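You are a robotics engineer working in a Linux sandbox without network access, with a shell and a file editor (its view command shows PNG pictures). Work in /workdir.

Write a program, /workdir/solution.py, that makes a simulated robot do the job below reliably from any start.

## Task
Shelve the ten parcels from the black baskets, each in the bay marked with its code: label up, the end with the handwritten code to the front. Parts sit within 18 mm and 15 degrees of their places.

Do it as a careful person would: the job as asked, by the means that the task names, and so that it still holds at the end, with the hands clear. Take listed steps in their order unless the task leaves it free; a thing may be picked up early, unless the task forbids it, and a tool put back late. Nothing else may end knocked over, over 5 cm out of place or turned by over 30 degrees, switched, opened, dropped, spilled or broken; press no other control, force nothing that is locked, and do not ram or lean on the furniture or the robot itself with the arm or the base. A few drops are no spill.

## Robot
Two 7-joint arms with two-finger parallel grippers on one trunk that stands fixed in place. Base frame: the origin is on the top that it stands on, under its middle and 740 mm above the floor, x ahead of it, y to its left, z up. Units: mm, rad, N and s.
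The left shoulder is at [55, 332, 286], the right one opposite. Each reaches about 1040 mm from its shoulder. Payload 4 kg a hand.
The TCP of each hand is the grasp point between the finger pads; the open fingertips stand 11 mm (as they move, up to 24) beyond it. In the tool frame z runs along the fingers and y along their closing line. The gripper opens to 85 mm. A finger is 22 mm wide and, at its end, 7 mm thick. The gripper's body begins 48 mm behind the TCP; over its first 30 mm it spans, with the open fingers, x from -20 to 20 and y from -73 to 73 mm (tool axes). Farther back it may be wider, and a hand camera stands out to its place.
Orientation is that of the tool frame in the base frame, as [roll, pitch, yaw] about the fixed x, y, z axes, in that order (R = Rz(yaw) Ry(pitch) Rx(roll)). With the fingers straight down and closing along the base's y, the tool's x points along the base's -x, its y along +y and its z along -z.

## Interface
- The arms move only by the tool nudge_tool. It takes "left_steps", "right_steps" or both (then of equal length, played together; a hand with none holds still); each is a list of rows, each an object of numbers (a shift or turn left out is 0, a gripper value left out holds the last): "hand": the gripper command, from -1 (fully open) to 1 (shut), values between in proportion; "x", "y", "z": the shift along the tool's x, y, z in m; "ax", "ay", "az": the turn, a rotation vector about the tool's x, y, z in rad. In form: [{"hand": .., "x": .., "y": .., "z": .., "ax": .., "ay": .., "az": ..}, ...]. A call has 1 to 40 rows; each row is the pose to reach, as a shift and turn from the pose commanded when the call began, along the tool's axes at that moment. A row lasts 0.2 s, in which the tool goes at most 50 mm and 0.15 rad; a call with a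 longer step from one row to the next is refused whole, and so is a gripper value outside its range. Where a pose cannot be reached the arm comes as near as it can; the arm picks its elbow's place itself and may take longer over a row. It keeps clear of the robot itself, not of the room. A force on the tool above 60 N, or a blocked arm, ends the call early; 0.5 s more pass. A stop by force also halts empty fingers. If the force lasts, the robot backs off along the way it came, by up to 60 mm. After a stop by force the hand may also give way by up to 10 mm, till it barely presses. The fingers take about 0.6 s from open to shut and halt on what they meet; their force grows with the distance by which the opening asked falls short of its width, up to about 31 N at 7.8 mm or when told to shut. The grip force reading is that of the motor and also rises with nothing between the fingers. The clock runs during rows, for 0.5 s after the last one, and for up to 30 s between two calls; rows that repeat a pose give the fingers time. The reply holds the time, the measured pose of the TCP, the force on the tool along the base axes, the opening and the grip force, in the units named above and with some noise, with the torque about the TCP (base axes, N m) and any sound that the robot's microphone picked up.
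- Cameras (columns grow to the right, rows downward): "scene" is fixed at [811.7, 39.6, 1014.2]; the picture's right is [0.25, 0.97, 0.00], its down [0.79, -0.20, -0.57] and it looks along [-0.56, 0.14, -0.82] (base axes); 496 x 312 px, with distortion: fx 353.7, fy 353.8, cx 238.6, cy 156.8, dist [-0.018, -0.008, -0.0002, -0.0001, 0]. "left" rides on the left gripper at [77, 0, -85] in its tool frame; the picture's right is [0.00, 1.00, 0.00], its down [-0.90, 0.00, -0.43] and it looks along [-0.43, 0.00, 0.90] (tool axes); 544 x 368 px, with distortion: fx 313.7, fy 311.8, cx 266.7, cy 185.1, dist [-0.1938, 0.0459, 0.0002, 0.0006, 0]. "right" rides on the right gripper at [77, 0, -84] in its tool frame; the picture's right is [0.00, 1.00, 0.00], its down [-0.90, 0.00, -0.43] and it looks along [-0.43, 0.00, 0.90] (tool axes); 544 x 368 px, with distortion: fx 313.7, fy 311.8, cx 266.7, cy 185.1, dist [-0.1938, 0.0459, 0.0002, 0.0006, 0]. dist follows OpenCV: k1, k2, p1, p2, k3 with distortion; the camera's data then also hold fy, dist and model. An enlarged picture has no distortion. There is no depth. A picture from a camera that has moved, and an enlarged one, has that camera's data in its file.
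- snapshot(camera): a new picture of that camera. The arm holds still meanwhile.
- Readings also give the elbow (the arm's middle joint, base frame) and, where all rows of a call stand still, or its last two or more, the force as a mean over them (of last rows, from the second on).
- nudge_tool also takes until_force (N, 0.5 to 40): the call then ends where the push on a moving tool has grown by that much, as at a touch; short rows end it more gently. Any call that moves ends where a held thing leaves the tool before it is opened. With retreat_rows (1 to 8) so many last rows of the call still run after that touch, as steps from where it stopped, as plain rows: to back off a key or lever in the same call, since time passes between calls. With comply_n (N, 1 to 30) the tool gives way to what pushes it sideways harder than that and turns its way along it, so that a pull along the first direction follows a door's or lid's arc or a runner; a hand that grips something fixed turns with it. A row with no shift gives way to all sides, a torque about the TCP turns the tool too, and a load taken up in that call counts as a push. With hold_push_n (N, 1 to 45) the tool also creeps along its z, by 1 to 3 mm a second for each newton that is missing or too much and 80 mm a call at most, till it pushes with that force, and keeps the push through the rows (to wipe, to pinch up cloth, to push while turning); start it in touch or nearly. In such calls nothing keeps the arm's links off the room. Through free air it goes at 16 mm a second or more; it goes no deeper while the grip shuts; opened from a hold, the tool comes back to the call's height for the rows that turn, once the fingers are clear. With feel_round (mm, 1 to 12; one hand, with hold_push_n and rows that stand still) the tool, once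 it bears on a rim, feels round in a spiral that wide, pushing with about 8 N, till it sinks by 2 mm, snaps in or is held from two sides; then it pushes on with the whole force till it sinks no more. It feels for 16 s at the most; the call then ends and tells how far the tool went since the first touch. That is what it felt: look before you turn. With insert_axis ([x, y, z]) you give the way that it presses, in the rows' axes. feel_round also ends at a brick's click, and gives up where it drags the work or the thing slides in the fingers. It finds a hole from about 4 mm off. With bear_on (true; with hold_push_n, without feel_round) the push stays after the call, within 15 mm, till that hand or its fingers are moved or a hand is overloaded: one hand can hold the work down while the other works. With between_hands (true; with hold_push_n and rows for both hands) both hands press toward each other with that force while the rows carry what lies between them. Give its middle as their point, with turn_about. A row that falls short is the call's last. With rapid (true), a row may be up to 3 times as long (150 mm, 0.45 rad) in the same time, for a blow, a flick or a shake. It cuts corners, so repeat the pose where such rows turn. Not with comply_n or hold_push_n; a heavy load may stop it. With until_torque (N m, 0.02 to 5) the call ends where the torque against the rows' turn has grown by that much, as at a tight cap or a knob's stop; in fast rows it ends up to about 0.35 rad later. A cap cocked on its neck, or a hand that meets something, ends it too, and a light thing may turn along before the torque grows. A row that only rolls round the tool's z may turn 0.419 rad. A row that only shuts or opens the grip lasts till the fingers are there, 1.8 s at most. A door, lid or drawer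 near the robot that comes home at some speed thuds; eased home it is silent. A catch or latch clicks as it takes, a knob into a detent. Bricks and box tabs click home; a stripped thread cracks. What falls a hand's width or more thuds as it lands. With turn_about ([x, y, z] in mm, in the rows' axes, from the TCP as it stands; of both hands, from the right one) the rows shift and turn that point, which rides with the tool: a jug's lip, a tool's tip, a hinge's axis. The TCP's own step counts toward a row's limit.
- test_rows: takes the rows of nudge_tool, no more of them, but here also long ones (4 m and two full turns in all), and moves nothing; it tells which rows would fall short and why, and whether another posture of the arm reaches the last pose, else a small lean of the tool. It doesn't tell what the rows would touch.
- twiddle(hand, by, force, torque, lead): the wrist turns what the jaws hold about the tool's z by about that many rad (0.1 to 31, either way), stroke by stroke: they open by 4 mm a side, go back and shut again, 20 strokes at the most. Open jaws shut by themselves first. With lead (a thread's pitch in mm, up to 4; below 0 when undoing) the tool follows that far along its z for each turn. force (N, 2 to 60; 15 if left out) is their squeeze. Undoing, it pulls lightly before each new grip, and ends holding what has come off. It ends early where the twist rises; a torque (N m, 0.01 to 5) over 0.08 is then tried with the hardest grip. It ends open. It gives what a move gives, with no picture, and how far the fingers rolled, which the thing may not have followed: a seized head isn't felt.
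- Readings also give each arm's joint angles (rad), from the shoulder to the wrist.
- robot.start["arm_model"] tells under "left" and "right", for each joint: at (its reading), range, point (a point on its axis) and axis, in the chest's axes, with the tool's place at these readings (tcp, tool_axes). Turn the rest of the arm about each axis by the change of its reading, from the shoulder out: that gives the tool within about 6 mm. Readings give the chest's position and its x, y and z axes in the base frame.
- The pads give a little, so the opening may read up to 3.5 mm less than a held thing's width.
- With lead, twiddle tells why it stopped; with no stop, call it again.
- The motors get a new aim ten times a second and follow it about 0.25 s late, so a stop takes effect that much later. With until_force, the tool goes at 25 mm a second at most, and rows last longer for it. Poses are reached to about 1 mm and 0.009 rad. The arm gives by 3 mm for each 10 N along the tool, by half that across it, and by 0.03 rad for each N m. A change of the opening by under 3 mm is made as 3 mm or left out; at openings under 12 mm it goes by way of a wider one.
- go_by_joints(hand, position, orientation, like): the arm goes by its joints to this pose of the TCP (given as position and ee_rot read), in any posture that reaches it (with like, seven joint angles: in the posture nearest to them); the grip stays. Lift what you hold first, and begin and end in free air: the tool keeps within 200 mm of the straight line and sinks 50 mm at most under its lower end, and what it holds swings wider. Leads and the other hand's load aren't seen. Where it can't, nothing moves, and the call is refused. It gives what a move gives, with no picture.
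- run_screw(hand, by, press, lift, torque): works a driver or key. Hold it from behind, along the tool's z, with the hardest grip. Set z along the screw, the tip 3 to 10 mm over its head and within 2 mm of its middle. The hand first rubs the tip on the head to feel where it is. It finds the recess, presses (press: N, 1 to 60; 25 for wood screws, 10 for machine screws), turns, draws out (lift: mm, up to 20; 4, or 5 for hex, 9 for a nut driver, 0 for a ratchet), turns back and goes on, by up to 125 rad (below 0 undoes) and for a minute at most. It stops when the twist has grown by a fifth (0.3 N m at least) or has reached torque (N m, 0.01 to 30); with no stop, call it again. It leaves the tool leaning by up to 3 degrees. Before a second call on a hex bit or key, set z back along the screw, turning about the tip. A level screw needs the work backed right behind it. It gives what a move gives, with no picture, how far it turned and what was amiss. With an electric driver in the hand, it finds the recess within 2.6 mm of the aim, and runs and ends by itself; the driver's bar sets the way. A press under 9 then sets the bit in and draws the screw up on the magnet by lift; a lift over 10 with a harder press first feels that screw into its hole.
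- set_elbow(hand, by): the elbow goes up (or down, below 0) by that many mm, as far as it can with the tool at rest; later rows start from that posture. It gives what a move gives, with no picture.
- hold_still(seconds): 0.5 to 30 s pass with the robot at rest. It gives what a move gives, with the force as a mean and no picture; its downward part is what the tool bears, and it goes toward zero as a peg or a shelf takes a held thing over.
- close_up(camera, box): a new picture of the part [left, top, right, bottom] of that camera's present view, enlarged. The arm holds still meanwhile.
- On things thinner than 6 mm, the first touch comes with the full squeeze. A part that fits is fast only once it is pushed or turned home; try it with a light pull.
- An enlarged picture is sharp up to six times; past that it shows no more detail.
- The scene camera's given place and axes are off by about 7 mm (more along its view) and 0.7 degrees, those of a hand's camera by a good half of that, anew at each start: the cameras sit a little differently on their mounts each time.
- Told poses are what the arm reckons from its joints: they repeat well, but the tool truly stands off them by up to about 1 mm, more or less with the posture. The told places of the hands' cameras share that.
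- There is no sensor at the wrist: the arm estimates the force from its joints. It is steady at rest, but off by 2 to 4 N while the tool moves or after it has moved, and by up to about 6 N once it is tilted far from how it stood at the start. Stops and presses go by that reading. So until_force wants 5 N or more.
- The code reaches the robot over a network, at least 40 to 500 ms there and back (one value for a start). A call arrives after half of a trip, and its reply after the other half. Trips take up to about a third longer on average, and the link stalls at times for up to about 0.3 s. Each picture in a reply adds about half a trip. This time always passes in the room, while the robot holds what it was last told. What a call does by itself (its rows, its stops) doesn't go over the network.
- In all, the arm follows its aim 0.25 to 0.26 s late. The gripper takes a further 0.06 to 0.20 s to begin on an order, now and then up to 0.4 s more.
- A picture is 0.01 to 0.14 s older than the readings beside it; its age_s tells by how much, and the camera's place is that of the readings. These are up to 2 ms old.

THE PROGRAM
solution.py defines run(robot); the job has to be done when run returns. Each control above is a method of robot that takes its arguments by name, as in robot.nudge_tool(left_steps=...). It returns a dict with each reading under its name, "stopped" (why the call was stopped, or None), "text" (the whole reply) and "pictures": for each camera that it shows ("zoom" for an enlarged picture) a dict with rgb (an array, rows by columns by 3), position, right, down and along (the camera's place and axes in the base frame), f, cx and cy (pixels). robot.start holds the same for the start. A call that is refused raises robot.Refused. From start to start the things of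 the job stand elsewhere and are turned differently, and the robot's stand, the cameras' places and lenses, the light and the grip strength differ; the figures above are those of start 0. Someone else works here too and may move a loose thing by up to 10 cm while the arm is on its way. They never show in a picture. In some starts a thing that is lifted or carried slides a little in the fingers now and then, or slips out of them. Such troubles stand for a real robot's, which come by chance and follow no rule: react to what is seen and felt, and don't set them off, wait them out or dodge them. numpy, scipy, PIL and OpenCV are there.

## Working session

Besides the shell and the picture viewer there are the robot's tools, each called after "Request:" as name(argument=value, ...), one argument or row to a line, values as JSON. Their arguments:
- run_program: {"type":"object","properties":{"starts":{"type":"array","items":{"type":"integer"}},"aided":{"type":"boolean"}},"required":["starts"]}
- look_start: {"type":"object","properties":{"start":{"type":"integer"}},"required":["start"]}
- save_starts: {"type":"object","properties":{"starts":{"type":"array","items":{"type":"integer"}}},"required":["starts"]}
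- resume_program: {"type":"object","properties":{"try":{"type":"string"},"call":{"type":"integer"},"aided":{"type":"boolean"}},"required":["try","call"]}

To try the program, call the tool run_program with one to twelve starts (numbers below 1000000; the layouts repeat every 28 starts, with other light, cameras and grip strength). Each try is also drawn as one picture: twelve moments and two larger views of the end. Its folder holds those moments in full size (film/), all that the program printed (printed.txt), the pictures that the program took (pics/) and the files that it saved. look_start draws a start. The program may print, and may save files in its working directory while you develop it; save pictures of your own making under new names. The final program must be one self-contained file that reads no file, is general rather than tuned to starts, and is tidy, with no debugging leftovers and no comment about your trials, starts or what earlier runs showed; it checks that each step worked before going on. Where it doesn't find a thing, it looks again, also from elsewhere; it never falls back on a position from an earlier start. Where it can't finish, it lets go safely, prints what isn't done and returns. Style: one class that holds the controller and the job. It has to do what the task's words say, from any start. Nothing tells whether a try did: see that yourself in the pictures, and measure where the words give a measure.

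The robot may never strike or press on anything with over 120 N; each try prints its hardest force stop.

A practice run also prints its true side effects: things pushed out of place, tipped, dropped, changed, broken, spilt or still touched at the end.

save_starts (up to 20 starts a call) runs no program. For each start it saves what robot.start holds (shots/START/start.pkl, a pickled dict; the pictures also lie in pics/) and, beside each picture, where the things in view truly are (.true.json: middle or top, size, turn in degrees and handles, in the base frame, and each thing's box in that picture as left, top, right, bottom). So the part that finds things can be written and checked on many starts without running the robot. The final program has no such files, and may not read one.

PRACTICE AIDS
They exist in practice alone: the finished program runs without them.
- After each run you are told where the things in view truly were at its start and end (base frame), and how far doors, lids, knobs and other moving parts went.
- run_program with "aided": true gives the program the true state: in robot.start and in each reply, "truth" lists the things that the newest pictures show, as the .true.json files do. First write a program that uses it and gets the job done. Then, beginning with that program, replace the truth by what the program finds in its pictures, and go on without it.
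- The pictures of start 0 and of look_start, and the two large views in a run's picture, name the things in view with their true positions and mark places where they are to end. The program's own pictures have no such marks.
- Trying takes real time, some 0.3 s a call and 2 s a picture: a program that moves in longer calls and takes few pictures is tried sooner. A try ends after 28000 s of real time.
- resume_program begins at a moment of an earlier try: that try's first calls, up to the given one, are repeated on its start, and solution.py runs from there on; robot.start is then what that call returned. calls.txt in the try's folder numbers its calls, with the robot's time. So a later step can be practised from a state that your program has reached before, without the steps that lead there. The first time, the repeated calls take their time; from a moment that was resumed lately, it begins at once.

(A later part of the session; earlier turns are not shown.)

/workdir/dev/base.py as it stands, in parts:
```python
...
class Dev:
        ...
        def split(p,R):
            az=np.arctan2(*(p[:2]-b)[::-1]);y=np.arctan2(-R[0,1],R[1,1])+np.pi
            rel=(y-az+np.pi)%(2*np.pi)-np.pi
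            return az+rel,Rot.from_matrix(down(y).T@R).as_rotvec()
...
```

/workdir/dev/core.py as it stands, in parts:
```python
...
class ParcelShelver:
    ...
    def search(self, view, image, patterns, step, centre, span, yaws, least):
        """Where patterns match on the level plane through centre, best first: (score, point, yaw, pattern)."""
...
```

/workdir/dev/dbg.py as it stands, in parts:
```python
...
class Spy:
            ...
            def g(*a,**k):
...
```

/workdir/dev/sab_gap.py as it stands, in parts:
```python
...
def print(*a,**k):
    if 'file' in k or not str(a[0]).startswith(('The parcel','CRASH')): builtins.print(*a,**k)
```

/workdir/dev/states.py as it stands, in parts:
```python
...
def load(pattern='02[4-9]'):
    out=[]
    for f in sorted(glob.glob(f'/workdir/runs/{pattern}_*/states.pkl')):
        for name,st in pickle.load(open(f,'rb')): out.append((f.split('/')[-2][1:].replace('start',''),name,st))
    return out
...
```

Request:
run_program(
  starts=[2,5,13,25,18,22],
  aided=false,
)

```text
start 2: the program ran to its end; ended at 2032 s after 787 calls; force stops 0; side effects: none; picture: runs/025_start2/film.png
truly, at the start (base frame, mm): coded parcel middle [348.0, -764.0, 35.0], turned 93.0 degrees; coded parcel middle [350.0, -671.0, 28.0], turned -92.0 degrees; coded parcel middle [234.0, -723.0, 39.0], turned -176.0 degrees; coded parcel middle [121.0, -771.0, 32.0], turned -85.0 degrees; coded parcel middle [119.0, -678.0, 27.0], turned 89.0 degrees; coded parcel middle [388.0, -23.0, 37.0], turned -91.0 degrees; coded parcel middle [394.0, 70.0, 33.0], turned 83.0 degrees; coded parcel middle [274.0, 27.0, 30.0], turned 0.0 degrees; coded parcel middle [158.0, -11.0, 36.0], turned 90.0 degrees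; coded parcel middle [189.0, 80.0, 26.0], turned -97.0 degrees; sorting basket middle [274.0, 29.0, 17.0], turned 87.0 degrees; sorting basket middle [234.0, -721.0, 17.0], turned 91.0 degrees
truly, at the end (base frame, mm): coded parcel middle [216.0, -350.0, 166.0], turned 89.0 degrees; coded parcel middle [358.0, -195.0, 64.0], turned 91.0 degrees; coded parcel middle [357.0, -428.0, 75.0], turned 89.0 degrees; coded parcel middle [218.0, -506.0, 163.0], turned 88.0 degrees; coded parcel middle [275.0, 31.0, 58.0], turned 88.0 degrees; coded parcel middle [219.0, -194.0, 168.0], turned 89.0 degrees; coded parcel middle [359.0, -506.0, 69.0], turned 89.0 degrees; coded parcel middle [216.0, -428.0, 161.0], turned 91.0 degrees; coded parcel middle [357.0, -272.0, 72.0], turned 89.0 degrees; coded parcel middle [219.0, -271.0, 157.0], turned 89.0 degrees; sorting basket middle [234.0, -722.0, 17.0], turned 91.0 degrees
Not done: the parcel for bay 3 of tier 1 is not in its place.
tries 30

start 5: the program ran to its end; ended at 2101 s after 839 calls; force stops 0; side effects: coded was dropped, not set down; coded was dropped, not set down; coded was dropped, not set down; picture: runs/025_start5/film.png
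truly, at the start (base frame, mm): coded parcel middle [273.0, -783.0, 35.0], turned 79.0 degrees; coded parcel middle [318.0, -696.0, 28.0], turned -19.0 degrees; coded parcel middle [173.0, -698.0, 39.0], turned -34.0 degrees; coded parcel middle [51.0, -734.0, 32.0], turned -99.0 degrees; coded parcel middle [71.0, -643.0, 27.0], turned 75.0 degrees; coded parcel middle [378.0, 1.0, 37.0], turned -82.0 degrees; coded parcel middle [370.0, 94.0, 33.0], turned 92.0 degrees; coded parcel middle [258.0, 33.0, 30.0], turned 9.0 degrees; coded parcel middle [150.0, -23.0, 36.0], turned 99.0 degrees; coded parcel middle [138.0, 69.0, 26.0], turned -88.0 degrees; sorting basket middle [172.0, -713.0, 17.0], turned 77.0 degrees; sorting basket middle [258.0, 35.0, 17.0], turned 96.0 degrees
truly, at the end (base frame, mm): coded parcel middle [236.0, -582.0, 27.0], turned 80.0 degrees; coded parcel middle [358.0, -194.0, 64.0], turned 91.0 degrees; coded parcel middle [357.0, -429.0, 75.0], turned 90.0 degrees; coded parcel middle [219.0, -506.0, 163.0], turned 88.0 degrees; coded parcel middle [356.0, -350.0, 63.0], turned 91.0 degrees; coded parcel middle [217.0, -193.0, 168.0], turned 89.0 degrees; coded parcel middle [358.0, -507.0, 69.0], turned 88.0 degrees; coded parcel middle [216.0, -428.0, 161.0], turned 91.0 degrees; coded parcel middle [357.0, -272.0, 72.0], turned 89.0 degrees; coded parcel middle [218.0, -271.0, 157.0], turned 89.0 degrees; sorting basket middle [174.0, -710.0, 17.0], turned 78.0 degrees
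Not done: the parcel for bay 3 of tier 2 is not in its place.
tries 34

start 13: the program ran to its end; ended at 1718 s after 666 calls; force stops 1, the hardest at 61 N; side effects: none; picture: runs/025_start13/film.png
truly, at the start (base frame, mm): coded parcel middle [374.0, -179.0, 35.0], turned 82.0 degrees; coded parcel middle [393.0, -88.0, 28.0], turned -103.0 degrees; coded parcel middle [269.0, -118.0, 39.0], turned 173.0 degrees; coded parcel middle [150.0, -143.0, 32.0], turned -96.0 degrees; coded parcel middle [165.0, -51.0, 27.0], turned 78.0 degrees; coded parcel middle [343.0, 562.0, 37.0], turned -87.0 degrees; coded parcel middle [343.0, 655.0, 33.0], turned 87.0 degrees; coded parcel middle [215.0, 598.0, 30.0], turned 176.0 degrees; coded parcel middle [113.0, 560.0, 36.0], turned 94.0 degrees; coded parcel middle [110.0, 653.0, 26.0], turned -93.0 degrees; sorting basket middle [226.0, 607.0, 17.0], turned 91.0 degrees; sorting basket middle [269.0, -116.0, 17.0], turned 80.0 degrees
truly, at the end (base frame, mm): coded parcel middle [215.0, 250.0, 166.0], turned 88.0 degrees; coded parcel middle [359.0, 406.0, 64.0], turned 91.0 degrees; coded parcel middle [356.0, 173.0, 75.0], turned 89.0 degrees; coded parcel middle [220.0, 98.0, 163.0], turned 87.0 degrees; coded parcel middle [269.0, -116.0, 58.0], turned 80.0 degrees; coded parcel middle [218.0, 406.0, 168.0], turned 90.0 degrees; coded parcel middle [349.0, 482.0, 52.0], turned 88.0 degrees; coded parcel middle [215.0, 172.0, 161.0], turned 91.0 degrees; coded parcel middle [358.0, 329.0, 72.0], turned 90.0 degrees; coded parcel middle [218.0, 328.0, 157.0], turned 89.0 degrees; sorting basket middle [226.0, 610.0, 17.0], turned 91.0 degrees; label feeder middle [194.0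, -925.0, 38.0], turned 90.0 degrees
Not done: the parcel for bay 1 of tier 1 is not in its place.
Not done: the parcel for bay 3 of tier 1 is not in its place.
tries 23

start 25: the program ran to its end; ended at 1507 s after 681 calls; force stops 0; side effects: none; picture: runs/025_start25/film.png
truly, at the start (base frame, mm): coded parcel middle [352.0, -740.0, 35.0], turned 93.0 degrees; coded parcel middle [353.0, -647.0, 28.0], turned -92.0 degrees; coded parcel middle [237.0, -700.0, 39.0], turned -176.0 degrees; coded parcel middle [114.0, -726.0, 32.0], turned 82.0 degrees; coded parcel middle [134.0, -637.0, 27.0], turned 105.0 degrees; coded parcel middle [368.0, 17.0, 37.0], turned -100.0 degrees; coded parcel middle [388.0, 96.0, 33.0], turned 88.0 degrees; coded parcel middle [272.0, 43.0, 30.0], turned 5.0 degrees; coded parcel middle [160.0, -6.0, 36.0], turned 95.0 degrees; coded parcel middle [155.0, 87.0, 26.0], turned -92.0 degrees; sorting basket middle [237.0, -698.0, 17.0], turned 91.0 degrees; sorting basket middle [272.0, 45.0, 17.0], turned 92.0 degrees
truly, at the end (base frame, mm): coded parcel middle [215.0, -351.0, 166.0], turned 89.0 degrees; coded parcel middle [358.0, -194.0, 64.0], turned 91.0 degrees; coded parcel middle [356.0, -428.0, 75.0], turned 90.0 degrees; coded parcel middle [218.0, -506.0, 163.0], turned 89.0 degrees; coded parcel middle [233.0, -694.0, 58.0], turned 90.0 degrees; coded parcel middle [217.0, -194.0, 168.0], turned 90.0 degrees; coded parcel middle [358.0, -506.0, 69.0], turned 90.0 degrees; coded parcel middle [216.0, -429.0, 161.0], turned 92.0 degrees; coded parcel middle [358.0, -272.0, 72.0], turned 90.0 degrees; coded parcel middle [217.0, -272.0, 157.0], turned 89.0 degrees; sorting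 basket middle [237.0, -697.0, 17.0], turned 91.0 degrees
Not done: the parcel for bay 3 of tier 1 is not in its place.
tries 26

start 18: the program ran to its end; ended at 2345 s after 863 calls; force stops 5, the hardest at 60 N; side effects: coded was dropped, not set down; coded was dropped, not set down; coded was dropped, not set down; picture: runs/025_start18/film.png
truly, at the start (base frame, mm): coded parcel middle [342.0, -665.0, 35.0], turned 102.0 degrees; coded parcel middle [329.0, -573.0, 28.0], turned -83.0 degrees; coded parcel middle [222.0, -642.0, 39.0], turned -167.0 degrees; coded parcel middle [119.0, -706.0, 32.0], turned -76.0 degrees; coded parcel middle [114.0, -610.0, 27.0], turned 102.0 degrees; coded parcel middle [424.0, 100.0, 37.0], turned -87.0 degrees; coded parcel middle [424.0, 193.0, 33.0], turned 87.0 degrees; coded parcel middle [307.0, 143.0, 30.0], turned 4.0 degrees; coded parcel middle [194.0, 97.0, 36.0], turned 94.0 degrees; coded parcel middle [191.0, 190.0, 26.0], turned -93.0 degrees; sorting basket middle [222.0, -640.0, 17.0], turned 100.0 degrees; sorting basket middle [307.0, 145.0, 17.0], turned 91.0 degrees
truly, at the end (base frame, mm): coded parcel middle [216.0, -249.0, 166.0], turned 90.0 degrees; coded parcel middle [358.0, -93.0, 64.0], turned 91.0 degrees; coded parcel middle [357.0, -328.0, 75.0], turned 89.0 degrees; coded parcel middle [219.0, -406.0, 163.0], turned 88.0 degrees; coded parcel middle [140.0, -493.0, 23.0], turned 90.0 degrees; coded parcel middle [219.0, -93.0, 168.0], turned 90.0 degrees; coded parcel middle [305.0, 136.0, 33.0], turned 93.0 degrees; coded parcel middle [215.0, -327.0, 161.0], turned 92.0 degrees; coded parcel middle [359.0, -172.0, 72.0], turned 90.0 degrees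; coded parcel middle [218.0, -172.0, 157.0], turned 89.0 degrees; sorting basket middle [222.0, -640.0, 17.0], turned 100.0 degrees
Not done: the parcel for bay 1 of tier 1 is not in its place.
Not done: the parcel for bay 3 of tier 1 is not in its place.
tries 44

start 22: the program ran to its end; ended at 694 s after 296 calls; force stops 0; side effects: none; picture: runs/025_start22/film.png
truly, at the start (base frame, mm): coded parcel middle [315.0, -746.0, 35.0], turned 88.0 degrees; coded parcel middle [325.0, -653.0, 28.0], turned -97.0 degrees; coded parcel middle [204.0, -694.0, 39.0], turned 179.0 degrees; coded parcel middle [72.0, -747.0, 32.0], turned 83.0 degrees; coded parcel middle [94.0, -638.0, 27.0], turned 84.0 degrees; coded parcel middle [377.0, -27.0, 37.0], turned -96.0 degrees; coded parcel middle [357.0, 68.0, 33.0], turned 1.0 degrees; coded parcel middle [268.0, 33.0, 30.0], turned -5.0 degrees; coded parcel middle [149.0, 5.0, 36.0], turned 85.0 degrees; coded parcel middle [153.0, 102.0, 26.0], turned -22.0 degrees; sorting basket middle [204.0, -692.0, 17.0], turned 86.0 degrees; sorting basket middle [268.0, 35.0, 17.0], turned 82.0 degrees
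truly, at the end (base frame, mm): coded parcel middle [215.0, -350.0, 166.0], turned 88.0 degrees; coded parcel middle [358.0, -194.0, 64.0], turned 91.0 degrees; coded parcel middle [357.0, -428.0, 75.0], turned 90.0 degrees; coded parcel middle [219.0, -507.0, 163.0], turned 89.0 degrees; coded parcel middle [356.0, -350.0, 63.0], turned 91.0 degrees; coded parcel middle [218.0, -194.0, 168.0], turned 90.0 degrees; coded parcel middle [359.0, -507.0, 69.0], turned 90.0 degrees; coded parcel middle [217.0, -429.0, 161.0], turned 91.0 degrees; coded parcel middle [357.0, -272.0, 72.0], turned 89.0 degrees; coded parcel middle [218.0, -272.0, 157.0], turned 90.0 degrees; sorting basket middle [204.0, -692.0, 17.0], turned 86.0 degrees
tries 15
```

```bash
cd /workdir && cat > tmp/sc.py <<'E'
import sys,re,glob
# very compact event stream
def ints(t): return re.sub(r'(\d)\.\d+',r'\1',t).replace(', ',',').replace('-0,','0,').replace('-0]','0]')
for d in sorted(glob.glob(f'/workdir/runs/{sys.argv[1]}*')):
    L=open(d+'/trace.txt').read().split('\n');print('==',d.split('/')[-1],'min ex',min(float(m) for m in re.findall(r' ex (\S+)',' '.join(L))))
    out='';only=sys.argv[2] if len(sys.argv)>2 else None;cur=None;on=False
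    def flush():
        global out
        if out and on and (not only or cur==only): print(out)
        out=''
    for i,l in enumerate(L):
        l=ints(l)
        if l.startswith('plan'):
            flush();cur=re.search(r'\(P(\S-\S)',l)[1];on=not l.startswith('plan ')
            if l.startswith('plan_rescue'):
                m=re.search(r'at=(\[.*?\]) axes=R(\[.*?\]).*gap=(\S+).*top=(\[.*?\])\}',l);out=f'{i} {cur} resc at{m[1]} R{m[2]} g{m[3]} top{m[4]}'
            elif l.startswith('plan_push'): out=f'{i} {cur} PUSH '+re.sub(r' R\[.*?\]','',l.split('] ',1)[1].replace('? ',''))
            else: out=f'{i} {cur} plan'
        elif l.startswith('SAB'): out+=' SAB';on=True
        elif 'STOP' in l:
            if 'left the tool' in l: out+=' SLIP';on=True
            elif 'as much as' in l:
                if not (L[i+1].startswith('set_down') and 'True' in L[i+1]): out+=' t'+re.search(r'\[.*?,.*?,(.*?)\]',l)[1];on=True
            else: out+=' FORCE'+re.search(r'\[.*?\]',l)[0];on=True
        elif 'out of reach' in l: out+=' oor'
        elif re.match(r'(take|set_down|swing).*False',l): out+=' !'+l[:4];on=True
        elif l.startswith('look_for'):
            m=re.match(r'look_for P(\S-\S)(\S+)',l);out+=(' I' if L[i-1].startswith('inspect') else ' L')+('' if m[1]==cur else m[1])+m[2]
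        elif l.startswith('Trace'): out+=' CRASH'
        elif l.startswith('check_rack'): flush()
    flush()
E
python3 tmp/sc.py 025_start2 | cut -c1-170 | awk '/==/{p=($0!~/start22/)} p'
```

```text
== 025_start2 min ex -57.0
90 7-3 plan SAB !set_ I[255,-618,55]R[-105,9,121]
143 7-3 resc at[-33,-17,-22] R[90,0,144] g65 top[-1,0,0] I[251,-10,58]R[152,90,0]
185 7-1 plan SAB !set_ I[382,-133,59]R[53,-5,0]
254 7-4 plan SAB !set_ L[244,-117,66]R[-4,0,13]
279 7-4 resc at[43,0,-8] R[180,0,180] g72 top[0,0,1] t64 t63 L[244,-117,67]R[-4,0,13] !take
296 7-4 resc at[43,0,-8] R[180,0,0] g72 top[0,0,1] t65 t63 L[244,-117,66]R[-4,0,13] !take
313 7-4 resc at[43,0,-1] R[180,-22,180] g62 top[0,0,1] L[375,54,69]R[0,0,-2]
401 7-1 resc at[27,33,-28] R[90,0,0] g77 top[0,1,0] I[385,-115,-1]R[180,0,1] !take
440 7-1 resc at[41,0,-63] R[0,0,0] g64 top[0,0,-1] I[404,24,31]R[90,0,89]
557 7-3 resc at[-39,0,-22] R[0,90,0] g71 top[-1,0,0] I[296,30,58]R[2,90,0]
602 7-3 resc at[-39,0,-22] R[0,90,0] g71 top[-1,0,0] I[297,29,58]R[2,90,0]
644 7-3 resc at[-39,0,-22] R[0,90,0] g71 top[-1,0,0] I[296,28,58]R[2,90,0]
683 7-3 resc at[-39,0,-22] R[0,90,0] g71 top[-1,0,0] I[296,28,58]R[2,90,0]
725 7-3 resc at[-39,0,-22] R[0,90,0] g71 top[-1,0,0] I[295,29,58]R[2,90,0]
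767 7-3 resc at[-39,0,-22] R[0,90,0] g71 top[-1,0,0] I[294,29,57]R[2,90,0]
806 7-3 resc at[-39,0,-22] R[0,90,0] g71 top[-1,0,0] I[296,29,58]R[2,90,0]
848 7-3 resc at[-39,0,-22] R[0,90,0] g71 top[-1,0,0] I[295,29,57]R[2,90,0]
890 7-3 resc at[-39,0,-22] R[0,90,0] g71 top[-1,0,0] I[296,28,58]R[2,90,0]
929 7-3 resc at[-39,0,-22] R[0,90,0] g71 top[-1,0,0] I[297,29,58]R[1,90,0]
971 7-1 resc at[-25,13,-28] R[-90,0,-135] g77 top[-1,0,0] I[370,-2,49]R[92,90,0]
1018 7-1 resc at[-31,0,-20] R[180,-45,0] g68 top[0,0,1] L[372,-3,61]R[0,0,179]
== 025_start25 min ex -90.0
68 7-1 plan SAB !set_ L[359,-108,55]R[0,0,21]
141 7-4 plan SAB !set_ L[225,-122,65]R[0,0,37]
166 7-4 resc at[43,0,-8] R[180,-43,180] g58 top[0,0,1] t94 t91 !set_ t75 I[236,-112,78]R[0,-26,36]
214 7-4 resc at[28,0,-14] R[180,-43,180] g72 top[0,0,1] t77 L[171,10,67]R[0,0,2]
328 7-3 plan SAB !set_ I[189,-618,24]R[-165,-16,47]
400 4-3 plan SLIP !set_ L[350,-741,64]R[0,0,9]
464 7-3 resc at[-33,0,-31] R[0,35,0] g71 top[-1,0,0] SLIP !set_ I[237,-671,29]R[90,0,-58]
500 7-3 resc at[33,11,-22] R[90,0,-35] g64 top[1,0,0] I[234,-673,59]R[-88,-90,0]
543 7-3 resc at[39,0,-22] R[0,-90,0] g71 top[1,0,0] I[212,-697,58]R[0,-90,0]
584 7-3 resc at[39,0,-22] R[0,-90,0] g71 top[1,0,0] I[211,-697,59]R[1,-90,0]
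623 7-3 resc at[39,0,-22] R[0,-90,0] g71 top[1,0,0] I[212,-696,59]R[1,-90,0]
662 7-3 resc at[39,0,-22] R[0,-90,0] g71 top[1,0,0] I[212,-696,58]R[1,-90,0]
701 7-3 resc at[39,0,-22] R[0,-90,0] g71 top[1,0,0] t129 t129 !set_ t129 t129 !set_ t129 t129 I[209,-696,59]R[0,-90,0]
748 7-3 resc at[39,0,-22] R[0,-90,0] g71 top[1,0,0] I[212,-697,59]R[0,-90,0]
787 7-3 resc at[39,0,-22] R[0,-90,0] g71 top[1,0,0] I[212,-697,59]R[1,-90,0]
826 7-3 resc at[39,0,-22] R[0,-90,0] g71 top[1,0,0] t130 t130 !set_ t129 t129 !set_ t129 t129 I[210,-696,59]R[0,-90,0]
873 7-3 resc at[39,0,-22] R[0,-90,0] g71 top[1,0,0] t131 t130 !set_ t131 t130 !set_ t130 t130 I[209,-694,59]R[0,-90,0]
 I[209,-694,59]R[0,-90,0]
 I[209,-694,59]R[0,-90,0]
 I[209,-694,59]R[0,-90,0]
```

```bash
cd /workdir && (python3 tmp/sc.py 025_start5; python3 tmp/sc.py 025_start13 7-1;  python3 tmp/sc.py 025_start18) | sed -E 's/ top\[[^]]*\]//' | cut -c1-150
```

```text
== 025_start5 min ex -65.1
73 4-2 plan L[225,74,56]R[0,0,-83] !take
85 7-1 plan SAB !set_ I[357,-78,27]R[-90,0,-7]
131 7-1 resc at[25,-33,-28] R[90,0,-135] g70 t64 t64 I[356,-78,27]R[-90,0,-8] !take
168 7-1 resc at[25,-33,-28] R[-90,0,44] g70 t64 t64 I[357,-77,27]R[-90,0,-8] !take
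203 7-1 resc at[25,-33,-28] R[90,0,-125] g66 t64 t64 I[357,-78,27]R[-90,0,-8] !take
240 7-1 resc at[25,-33,-28] R[-90,0,54] g66 t64 t65 I[357,-78,27]R[-90,0,-8] !take
278 7-1 resc at[25,-33,-28] R[90,0,-144] g70 t64 I[324,76,48]R[6,-90,0]
443 7-4 plan SAB !set_ I[224,-88,23]R[-95,0,10]
513 4-3 plan SAB !set_ I[241,-563,62]R[-45,-2,-15]
557 4-3 resc at[16,-10,-30] R[90,0,180] g80 t55 t54 I[236,-575,-5]R[-170,-1,-12] !take
591 4-3 resc at[50,0,-66] R[0,-54,0] g65 t66 t66 I[236,-576,-5]R[-170,-1,-12] !take
627 4-3 resc at[50,0,-66] R[0,-22,0] g55 t70 t70 I[237,-575,-4]R[168,2,168] !take
663 4-3 resc at[-50,0,-66] R[0,22,0] g55 t69 t68 I[236,-575,-4]R[168,0,170] !take
697 4-3 resc at[-50,0,-66] R[0,43,0] g55 t68 t68 I[237,-576,-4]R[169,0,171] !take
731 4-3 resc at[-50,0,-66] R[0,-43,180] g55 t69 t69 I[237,-576,-4]R[-169,0,-8] !take
767 4-3 resc at[50,0,-66] R[0,-43,0] g55 t69 t69 I[236,-576,-4]R[168,0,171] !take
800 4-3 resc at[-50,0,-66] R[0,54,0] g55 t67 t67 I[237,-575,-4]R[168,0,171] !take
836 4-3 resc at[-34,0,-66] R[0,35,0] g55 t69 t69 I[236,-576,-4]R[-168,0,-9] !take
870 4-3 resc at[50,0,-66] R[0,54,180] g55 t67 t66 I[237,-577,-4]R[-169,-1,-9] !take
904 4-3 resc at[50,0,-66] R[0,-43,0] g55 t69 t69 I[236,-577,-5]R[-169,0,-8] !take
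964 7-4 PUSH [158,-112,39] [27,5,0])  t39 t40 I[242,-85,23]R[-95,0,13]
1003 7-4 resc at[43,-32,-31] R[90,0,180] g72 t61 I[286,33,30]R[-90,0,-83]
1046 7-1 resc at[31,0,-20] R[180,-45,180] g74 L[358,16,60]R[0,0,8]
1089 7-4 resc at[-27,-12,-31] R[90,0,135] g83 I[251,67,53]R[-96,90,0]
1134 7-4 resc at[-33,0,-20] R[180,45,180] g72 oor oor L[256,36,67]R[0,0,-83]
== 025_start13 min ex -75.9
195 7-1 plan SAB !set_ I[343,465,76]R[32,0,0]
374 7-1 PUSH [276,487,67] [48,0,0]) cpu3 t73 t71 I[349,466,74]R[34,1,1]
== 025_start18 min ex -104.0
77 4-2 plan SLIP !set_ L[309,144,55]R[0,0,-89]
98 4-2 plan SLIP !set_ L[314,145,55]R[0,0,-92]
170 7-1 plan SAB !set_ I[394,23,27]R[-90,0,4]
214 7-1 resc at[25,-26,-28] R[90,0,-144] g63 FORCE[307,118,114] t102 t101 !set_ I[389,24,27]R[-90,0,3]
268 7-1 resc at[25,-33,-28] R[90,0,-144] g67 FORCE[307,112,120] !set_ I[388,23,27]R[-90,0,2]
315 7-1 resc at[25,-33,-28] R[90,0,-144] g67 t110 t106 !set_ I[387,23,27]R[-90,0,2]
361 7-1 resc at[25,-33,-28] R[90,0,-144] g67 FORCE[308,114,118] t111 t109 !set_ I[385,24,25]R[-90,0,1]
411 7-1 resc at[25,-33,-28] R[90,0,-135] g67 SLIP !set_ I[393,25,25]R[-90,0,5]
448 7-1 resc at[25,-33,-28] R[90,0,-144] g77 t108 t108 !set_ I[393,24,25]R[-90,0,4]
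497 7-1 resc at[25,-33,-28] R[90,0,-144] g63 FORCE[307,112,122] FORCE[308,111,122] !set_ I[393,24,25]R[-90,0,4]
541 7-1 resc at[25,-33,-28] R[90,0,-144] g63 t115 t111 !set_ I[394,24,26]R[-90,0,4]
591 7-1 resc at[25,-26,-28] R[90,0,-144] g66 t103 t104 !set_ I[395,24,25]R[-90,0,3]
637 7-1 resc at[25,-26,-28] R[90,0,-144] g66 t105 I[273,134,50]R[5,-90,0]
725 7-3 plan SAB !set_ L[198,-493,44]R[0,0,2]
777 7-4 plan SAB !set_ L[251,-15,65]R[-4,0,0]
830 4-1 plan SLIP !set_ I[159,-745,26]R[-90,0,-173]
877 4-1 resc at[-23,-29,-27] R[90,0,125] g75 SLIP !set_ I[195,-690,46]R[82,90,0]
918 7-3 PUSH [274,-497,47] [-48,-1,0]) cpu10 L[159,-493,45]R[0,0,0]
935 7-3 PUSH [235,-501,47] [-28,0,0])  L[140,-493,44]R[0,0,-2]
952 7-3 plan oor !swin !take
958 7-3 plan oor !swin !take
964 7-3 resc at[-49,0,-1] R[180,43,0] g67 !take
967 7-3 PUSH [215,-502,47] [-28,1,0])  L[140,-493,44]R[0,0,-2]
979 7-3 plan oor !swin !take
985 7-3 plan oor !swin !take
991 7-3 resc at[-49,0,-1] R[180,43,0] g67 !swin !take
997 7-3 PUSH [215,-503,57] [-26,-10,0]) cpu8 L[140,-493,44]R[0,0,-2]
1009 7-3 plan oor !swin !take
1015 7-4 PUSH [181,-5,46] [28,0,0])  t50 t50 L[252,-15,65]R[-3,0,1]
1034 7-4 PUSH [182,-6,46] [25,11,0])  t51 t51 L[252,-15,65]R[-4,0,1]
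1050 7-4 PUSH [322,-8,68] [-108,-3,0]) cpu6 t69 t69 L[215,-12,66]R[0,0,9]
1068 7-1 resc at[31,0,-20] R[180,-45,180] g74 L[305,136,61]R[0,0,4]
1086 7-4 PUSH [282,5,49] [-66,15,0]) cpu9 t51 t51 L[214,-13,65]R[0,0,12]
1104 4-1 resc at[-29,0,-20] R[180,45,180] g67 L[219,-640,59]R[0,0,11]
1179 7-4 PUSH [145,-21,69] [22,16,0])  L[231,-7,65]R[0,0,10]
1196 7-4 resc at[43,0,-1] R[180,-43,180] g62 L[217,-640,67]R[0,0,10]
```

```bash
cd /workdir && sed -n '375,381p' runs/025_start13/trace.txt | sed -E 's/ q \[.*\] ex [^ ]+//' | cut -c1-150; grep FORCE <(python3 tmp/sc.py 025_start13) | cut -c1-170; sed -n '132,136p' runs/025_start5/trace.txt | sed -E 's/ q \[.*\] ex [^ ]+//' | cut -c1-150;  sed -n '953,957p;968,971p' runs/025_start18/trace.txt | cut -c1-170; sed -n '1016,1021p;1051,1056p' runs/025_start18/trace.txt | sed -E 's/ q \[.*\] ex [^ ]+//' | cut -c1-110
```

```text
plan_push -> (P7-1[343.8, 465.2, 76.4]R[32.6, -0.1, -0.1] [276.3, 487.6, 67.8] R[180.0, 17.2, 89.9] [48.0, -0.1, -0.0]) cpu3
  #250 t551 nudge n2 [215.4, 250.7, 277.0] gap 59.2 0.1 F [1.1, 0.9, -1.3] 
  #251 t555 go_by n0 [276.2, 488.1, 276.9] gap 59.2 0.0 F [1.4, -0.7, 0.3] 
  #252 t557 nudge n5 [276.5, 486.6, 161.6] gap 59.2 0.0 F [1.3, 1.1, 0.3] 
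swing -> True 
  #253 t559 nudge n1 [276.4, 486.6, 161.8] gap 0.0 24.2 F [1.2, 1.0, 0.2] 
  #254 t564 nudge n20 [276.4, 487.5, 73.1] gap 0.0 24.3 F [0.6, 0.2, 0.5] STOP in row 20 (left hand): the force on the tool changed by as much as was 
413 7-3 resc at[-16,-31,-22] R[-90,0,-22] g61 top[0,-1,0] FORCE[172,11,174] !swin !take
plan_rescue -> (P7-1[357.1, -78.0, 27.2]R[-90.0, 0.0, -7.9] {at=[25.9, -33.3, -28.0] axes=R[90.0, 0.0, -135.3] width=56.01 gap=70.01 aside=0 cost=22.6
  #86 t192 nudge n9 [379.2, -109.5, 111.1] gap 85.3 0.1 F [0.2, 1.4, -0.8] 
  #87 t193 nudge n1 [378.9, -109.4, 110.8] gap 70.5 0.1 F [0.1, 1.5, -0.8] 
  #88 t194 nudge n2 [379.1, -108.7, 110.9] gap 70.5 0.0 F [0.9, 1.0, -0.4] 
  #89 t197 nudge n12 [379.0, -109.2, 64.1] gap 70.5 0.3 F [0.7, 1.8, 0.0] STOP in row 12 (right hand): the force on the tool changed by as much as was
plan -> (P7-3[140.3, -493.0, 44.8]R[0.0, 0.0, -2.1] {at=[-22.0, 0.0, 7.2] axes=R[180.0, 0.0, 0.0] width=51.43 gap=71.43 aside=0 cost=9.14 watched=True} ([356.1, -249.6, 8
  #643 t1702 nudge n4 [149.6, -497.4, 267.8] q [-0.5, -0.3, 0.3, 2.2, 0.2, 1.2, -0.8] ex -63.0 gap 85.3 0.1 F [0.4, 0.0, -2.5]  stops so far: 5, the hardest at 60 N
  #644 t1708 go_by n0 [118.5, -492.5, 268.7] q [-1.3, -0.3, -0.0, 2.2, -0.0, 1.2, 1.2] ex 18.1 gap 85.3 0.1 F [0.6, -0.7, -2.5]  stops so far: 5, the hardest at 60 N
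  #645 t1711 nudge n7 [117.8, -491.8, 139.7] q [-1.7, -0.0, -0.4, 2.5, 0.0, 0.6, 1.2] ex 55.2 gap 85.3 0.2 F [2.4, 0.6, -0.6]  right hand out of reach, approached as far 
swing -> False 
plan_push -> (P7-3[140.3, -493.0, 44.8]R[0.0, 0.0, -2.1] [215.3, -502.9, 47.6] R[-180.0, 17.2, -92.1] [-28.0, 1.0, 0.0]) 
  #650 t1737 nudge n26 [221.2, -506.4, 98.0] q [-1.2, 0.4, -0.2, 2.3, -0.0, 0.7, -0.7] ex 121.0 gap 85.3 0.1 F [1.3, 0.3, 0.3]  stops so far: 5, the hardest at 60 N
  #651 t1738 nudge n1 [221.1, -506.4, 98.5] q [-1.2, 0.4, -0.2, 2.3, -0.0, 0.7, -0.7] ex 120.0 gap 85.3 0.1 F [1.1, 0.0, 0.2]  stops so far: 5, the hardest at 60 N
  #652 t1741 nudge n9 [150.8, -465.3, 331.8] q [-1.2, -0.5, -0.2, 2.1, 0.0, 1.3, -0.6] ex -25.9 gap 85.3 0.0 F [2.0, -1.3, -1.4]  stops so far: 5, the hardest at 60 N
plan_push -> (P7-4[251.1, -15.6, 65.5]R[-4.1, -0.2, -0.1] [181.5, -5.1, 46.5] R[-180.0, 31.5, 89.9] [28.0, -0.
  #676 t1828 nudge n5 [117.3, -491.0, 272.1] gap 85.3 0.0 F [0.3, -0.5, -2.2]  stops so far: 5, the hardest at
  #677 t1836 go_by n0 [181.5, -4.9, 270.9] gap 85.3 0.0 F [1.0, -0.5, -1.4]  stops so far: 5, the hardest at 6
  #678 t1838 nudge n5 [181.6, -5.2, 137.8] gap 85.3 0.0 F [1.0, -1.2, -1.1]  stops so far: 5, the hardest at 6
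swing -> True 
  #679 t1840 nudge n1 [181.6, -5.3, 138.0] gap 0.0 17.8 F [1.0, -1.2, -1.1]  stops so far: 5, the hardest at 6
plan_push -> (P7-4[252.2, -15.0, 65.3]R[-4.2, -0.6, 1.6] [322.3, -8.2, 68.8] R[180.0, 17.2, 91.6] [-108.0, -3.
  #700 t1902 nudge n6 [322.8, -7.8, 138.1] gap 84.7 0.1 F [0.6, -0.8, -0.9]  stops so far: 5, the hardest at 6
  #701 t1903 nudge n1 [322.2, -8.2, 138.3] gap 0.0 16.8 F [-0.6, -1.1, -0.7]  stops so far: 5, the hardest at 
  #702 t1907 nudge n15 [323.0, -8.0, 68.7] gap 0.0 16.4 F [2.2, -1.4, -0.8]  stops so far: 5, the hardest at 6
  #703 t1910 nudge n23 [276.0, -8.6, 69.7] gap 0.0 16.9 F [2.8, 0.7, -0.3] STOP in row 13 (right hand): the fo
  #704 t1912 nudge n14 [276.1, -9.2, 69.1] gap 0.0 17.1 F [2.9, 0.2, 0.3] STOP in row 3 (right hand): the forc
```

```bash
cd /workdir && sed -n '411,419p' runs/025_start13/trace.txt | sed -E 's/([0-9])\.[0-9]+\]/\1]/g' | cut -c1-235; python3 - <<'E'
import pickle,numpy as np
st=pickle.load(open('/workdir/runs/025_start18/states.pkl','rb'))[0][1]
print(np.round(st['start']['arm_model']['right']['range'],2).tolist())
E
sed -n '968p' runs/025_start18/trace.txt | cut -c150-400
```

```text
inspect P7-1[349.9, 466.5, 74]R[34.6, 1.3, 1] -> None cpu6
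look_for P7-1[349.9, 466.5, 74]R[34.6, 1.3, 1] -> None cpu12
push P7-1[349.9, 466.5, 74]R[34.6, 1.3, 1] -> None cpu12
plan_rescue -> (P7-3[206.1, -27.2, 31]R[-130.4, -9.9, 21] {at=[-16.6, -31.7, -22] axes=R[-90.0, 0.0, -22] width=45.47 gap=61.47 aside=4.50 cost=16.14 watched=False top=[-0.0, -1.0, -0]} ([272.3, -94.7, 29] R[-90.0, 0.0, -9])) cpu3
  #275 t621 nudge n6 [333.6, 524.1, 299] q [-0.6, 0.1, 0.0, 1.8, -0.0, 1.2, -2] ex 76.9 gap 85.2 0.0 F [0.1, 0.1, 0] 
  #276 t637 go_by n0 [172.6, 13.9, 299] q [0.8, 0.6, -1.8, 2.3, 1.2, 1.8, 2] ex 232.1 gap 85.2 0.0 F [1.4, 0.4, -0] 
  #277 t640 nudge n6 [172.1, 11.5, 174] q [1.1, 1.1, -1.5, 2.5, 1.3, 2.0, 2] ex 229.1 gap 85.2 0.1 F [1.6, -3.2, 5] STOP in row 6 (left hand): the force on the tool passed its limit at 61 N (the readings are from after the stop) left h
swing -> False 
take P7-3[206.1, -27.2, 31]R[-130.4, -9.9, 21] -> False 
[[-3.05, 3.05], [-2.2, 2.2], [-3.05, 3.05], [0.03, 2.53], [-3.05, 3.05], [-2.04, 2.04], [-3.05, 3.05]]
```

```bash
cd /workdir && python3 - <<'E'
import re,glob,numpy as np
for pat in ('02[123]','019','020','025'):
    q=[];g=[]
    for f in glob.glob(f'runs/{pat}_*/trace.txt'):
        for l in open(f):
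            m=re.search(r' q \[(.*?)\]',l)
            if m:
                v=eval('['+m[1]+']');q.append(abs(v[2]))
                if 'go_by' in l: g.append(abs(v[2]))
    q=np.array(q);g=np.array(g);print(pat,len(q),[(t,int((q>t).sum())) for t in (0.8,1.0,1.2,1.4,1.6)],'go_by',len(g),[(t,int((g>t).sum())) for t in (0.4,0.8,1.0,1.2,1.4)])
E
python3 tmp/sc.py 025_start13 7-3 | cut -c1-140 | head -5;  python3 tmp/sc.py 025_start22 | cut -c1-170
```

```text
02[123] 5731 [(0.8, 233), (1.0, 48), (1.2, 2), (1.4, 0), (1.6, 0)] go_by 303 [(0.4, 14), (0.8, 1), (1.0, 1), (1.2, 1), (1.4, 0)]
019 1198 [(0.8, 54), (1.0, 16), (1.2, 7), (1.4, 3), (1.6, 0)] go_by 87 [(0.4, 4), (0.8, 2), (1.0, 2), (1.2, 1), (1.4, 0)]
020 1049 [(0.8, 58), (1.0, 11), (1.2, 8), (1.4, 7), (1.6, 5)] go_by 82 [(0.4, 3), (0.8, 0), (1.0, 0), (1.2, 0), (1.4, 0)]
025 2754 [(0.8, 89), (1.0, 35), (1.2, 7), (1.4, 4), (1.6, 1)] go_by 174 [(0.4, 7), (0.8, 1), (1.0, 1), (1.2, 1), (1.4, 1)]
== 025_start13 min ex -75.9
96 7-3 plan SAB !set_ I[206,-27,31]R[-130,-9,21]
413 7-3 resc at[-16,-31,-22] R[-90,0,-22] g61 top[0,-1,0] FORCE[172,11,174] !swin !take
419 7-3 resc at[0,-11,-22] R[90,0,157] g55 top[0,-1,0] oor !swin !take
427 7-3 PUSH [134,-73,62] [28,0,0])  I[227,-44,4]R[180,0,2]
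== 025_start22 min ex -120.9
93 7-3 plan L[100,-689,49]R[0,0,-7] !take
107 4-1 plan SAB !set_ L[171,-574,89]R[-10,3,10]
135 4-1 resc at[-39,0,-14] R[180,22,180] g67 top[0,0,1] oor L[267,34,59]R[0,0,-66]
305 7-4 plan SAB !set_ L[246,-125,79]R[14,-15,34]
330 7-4 resc at[29,0,-14] R[180,-22,180] g58 top[0,0,1] L[267,33,68]R[0,0,82]
```

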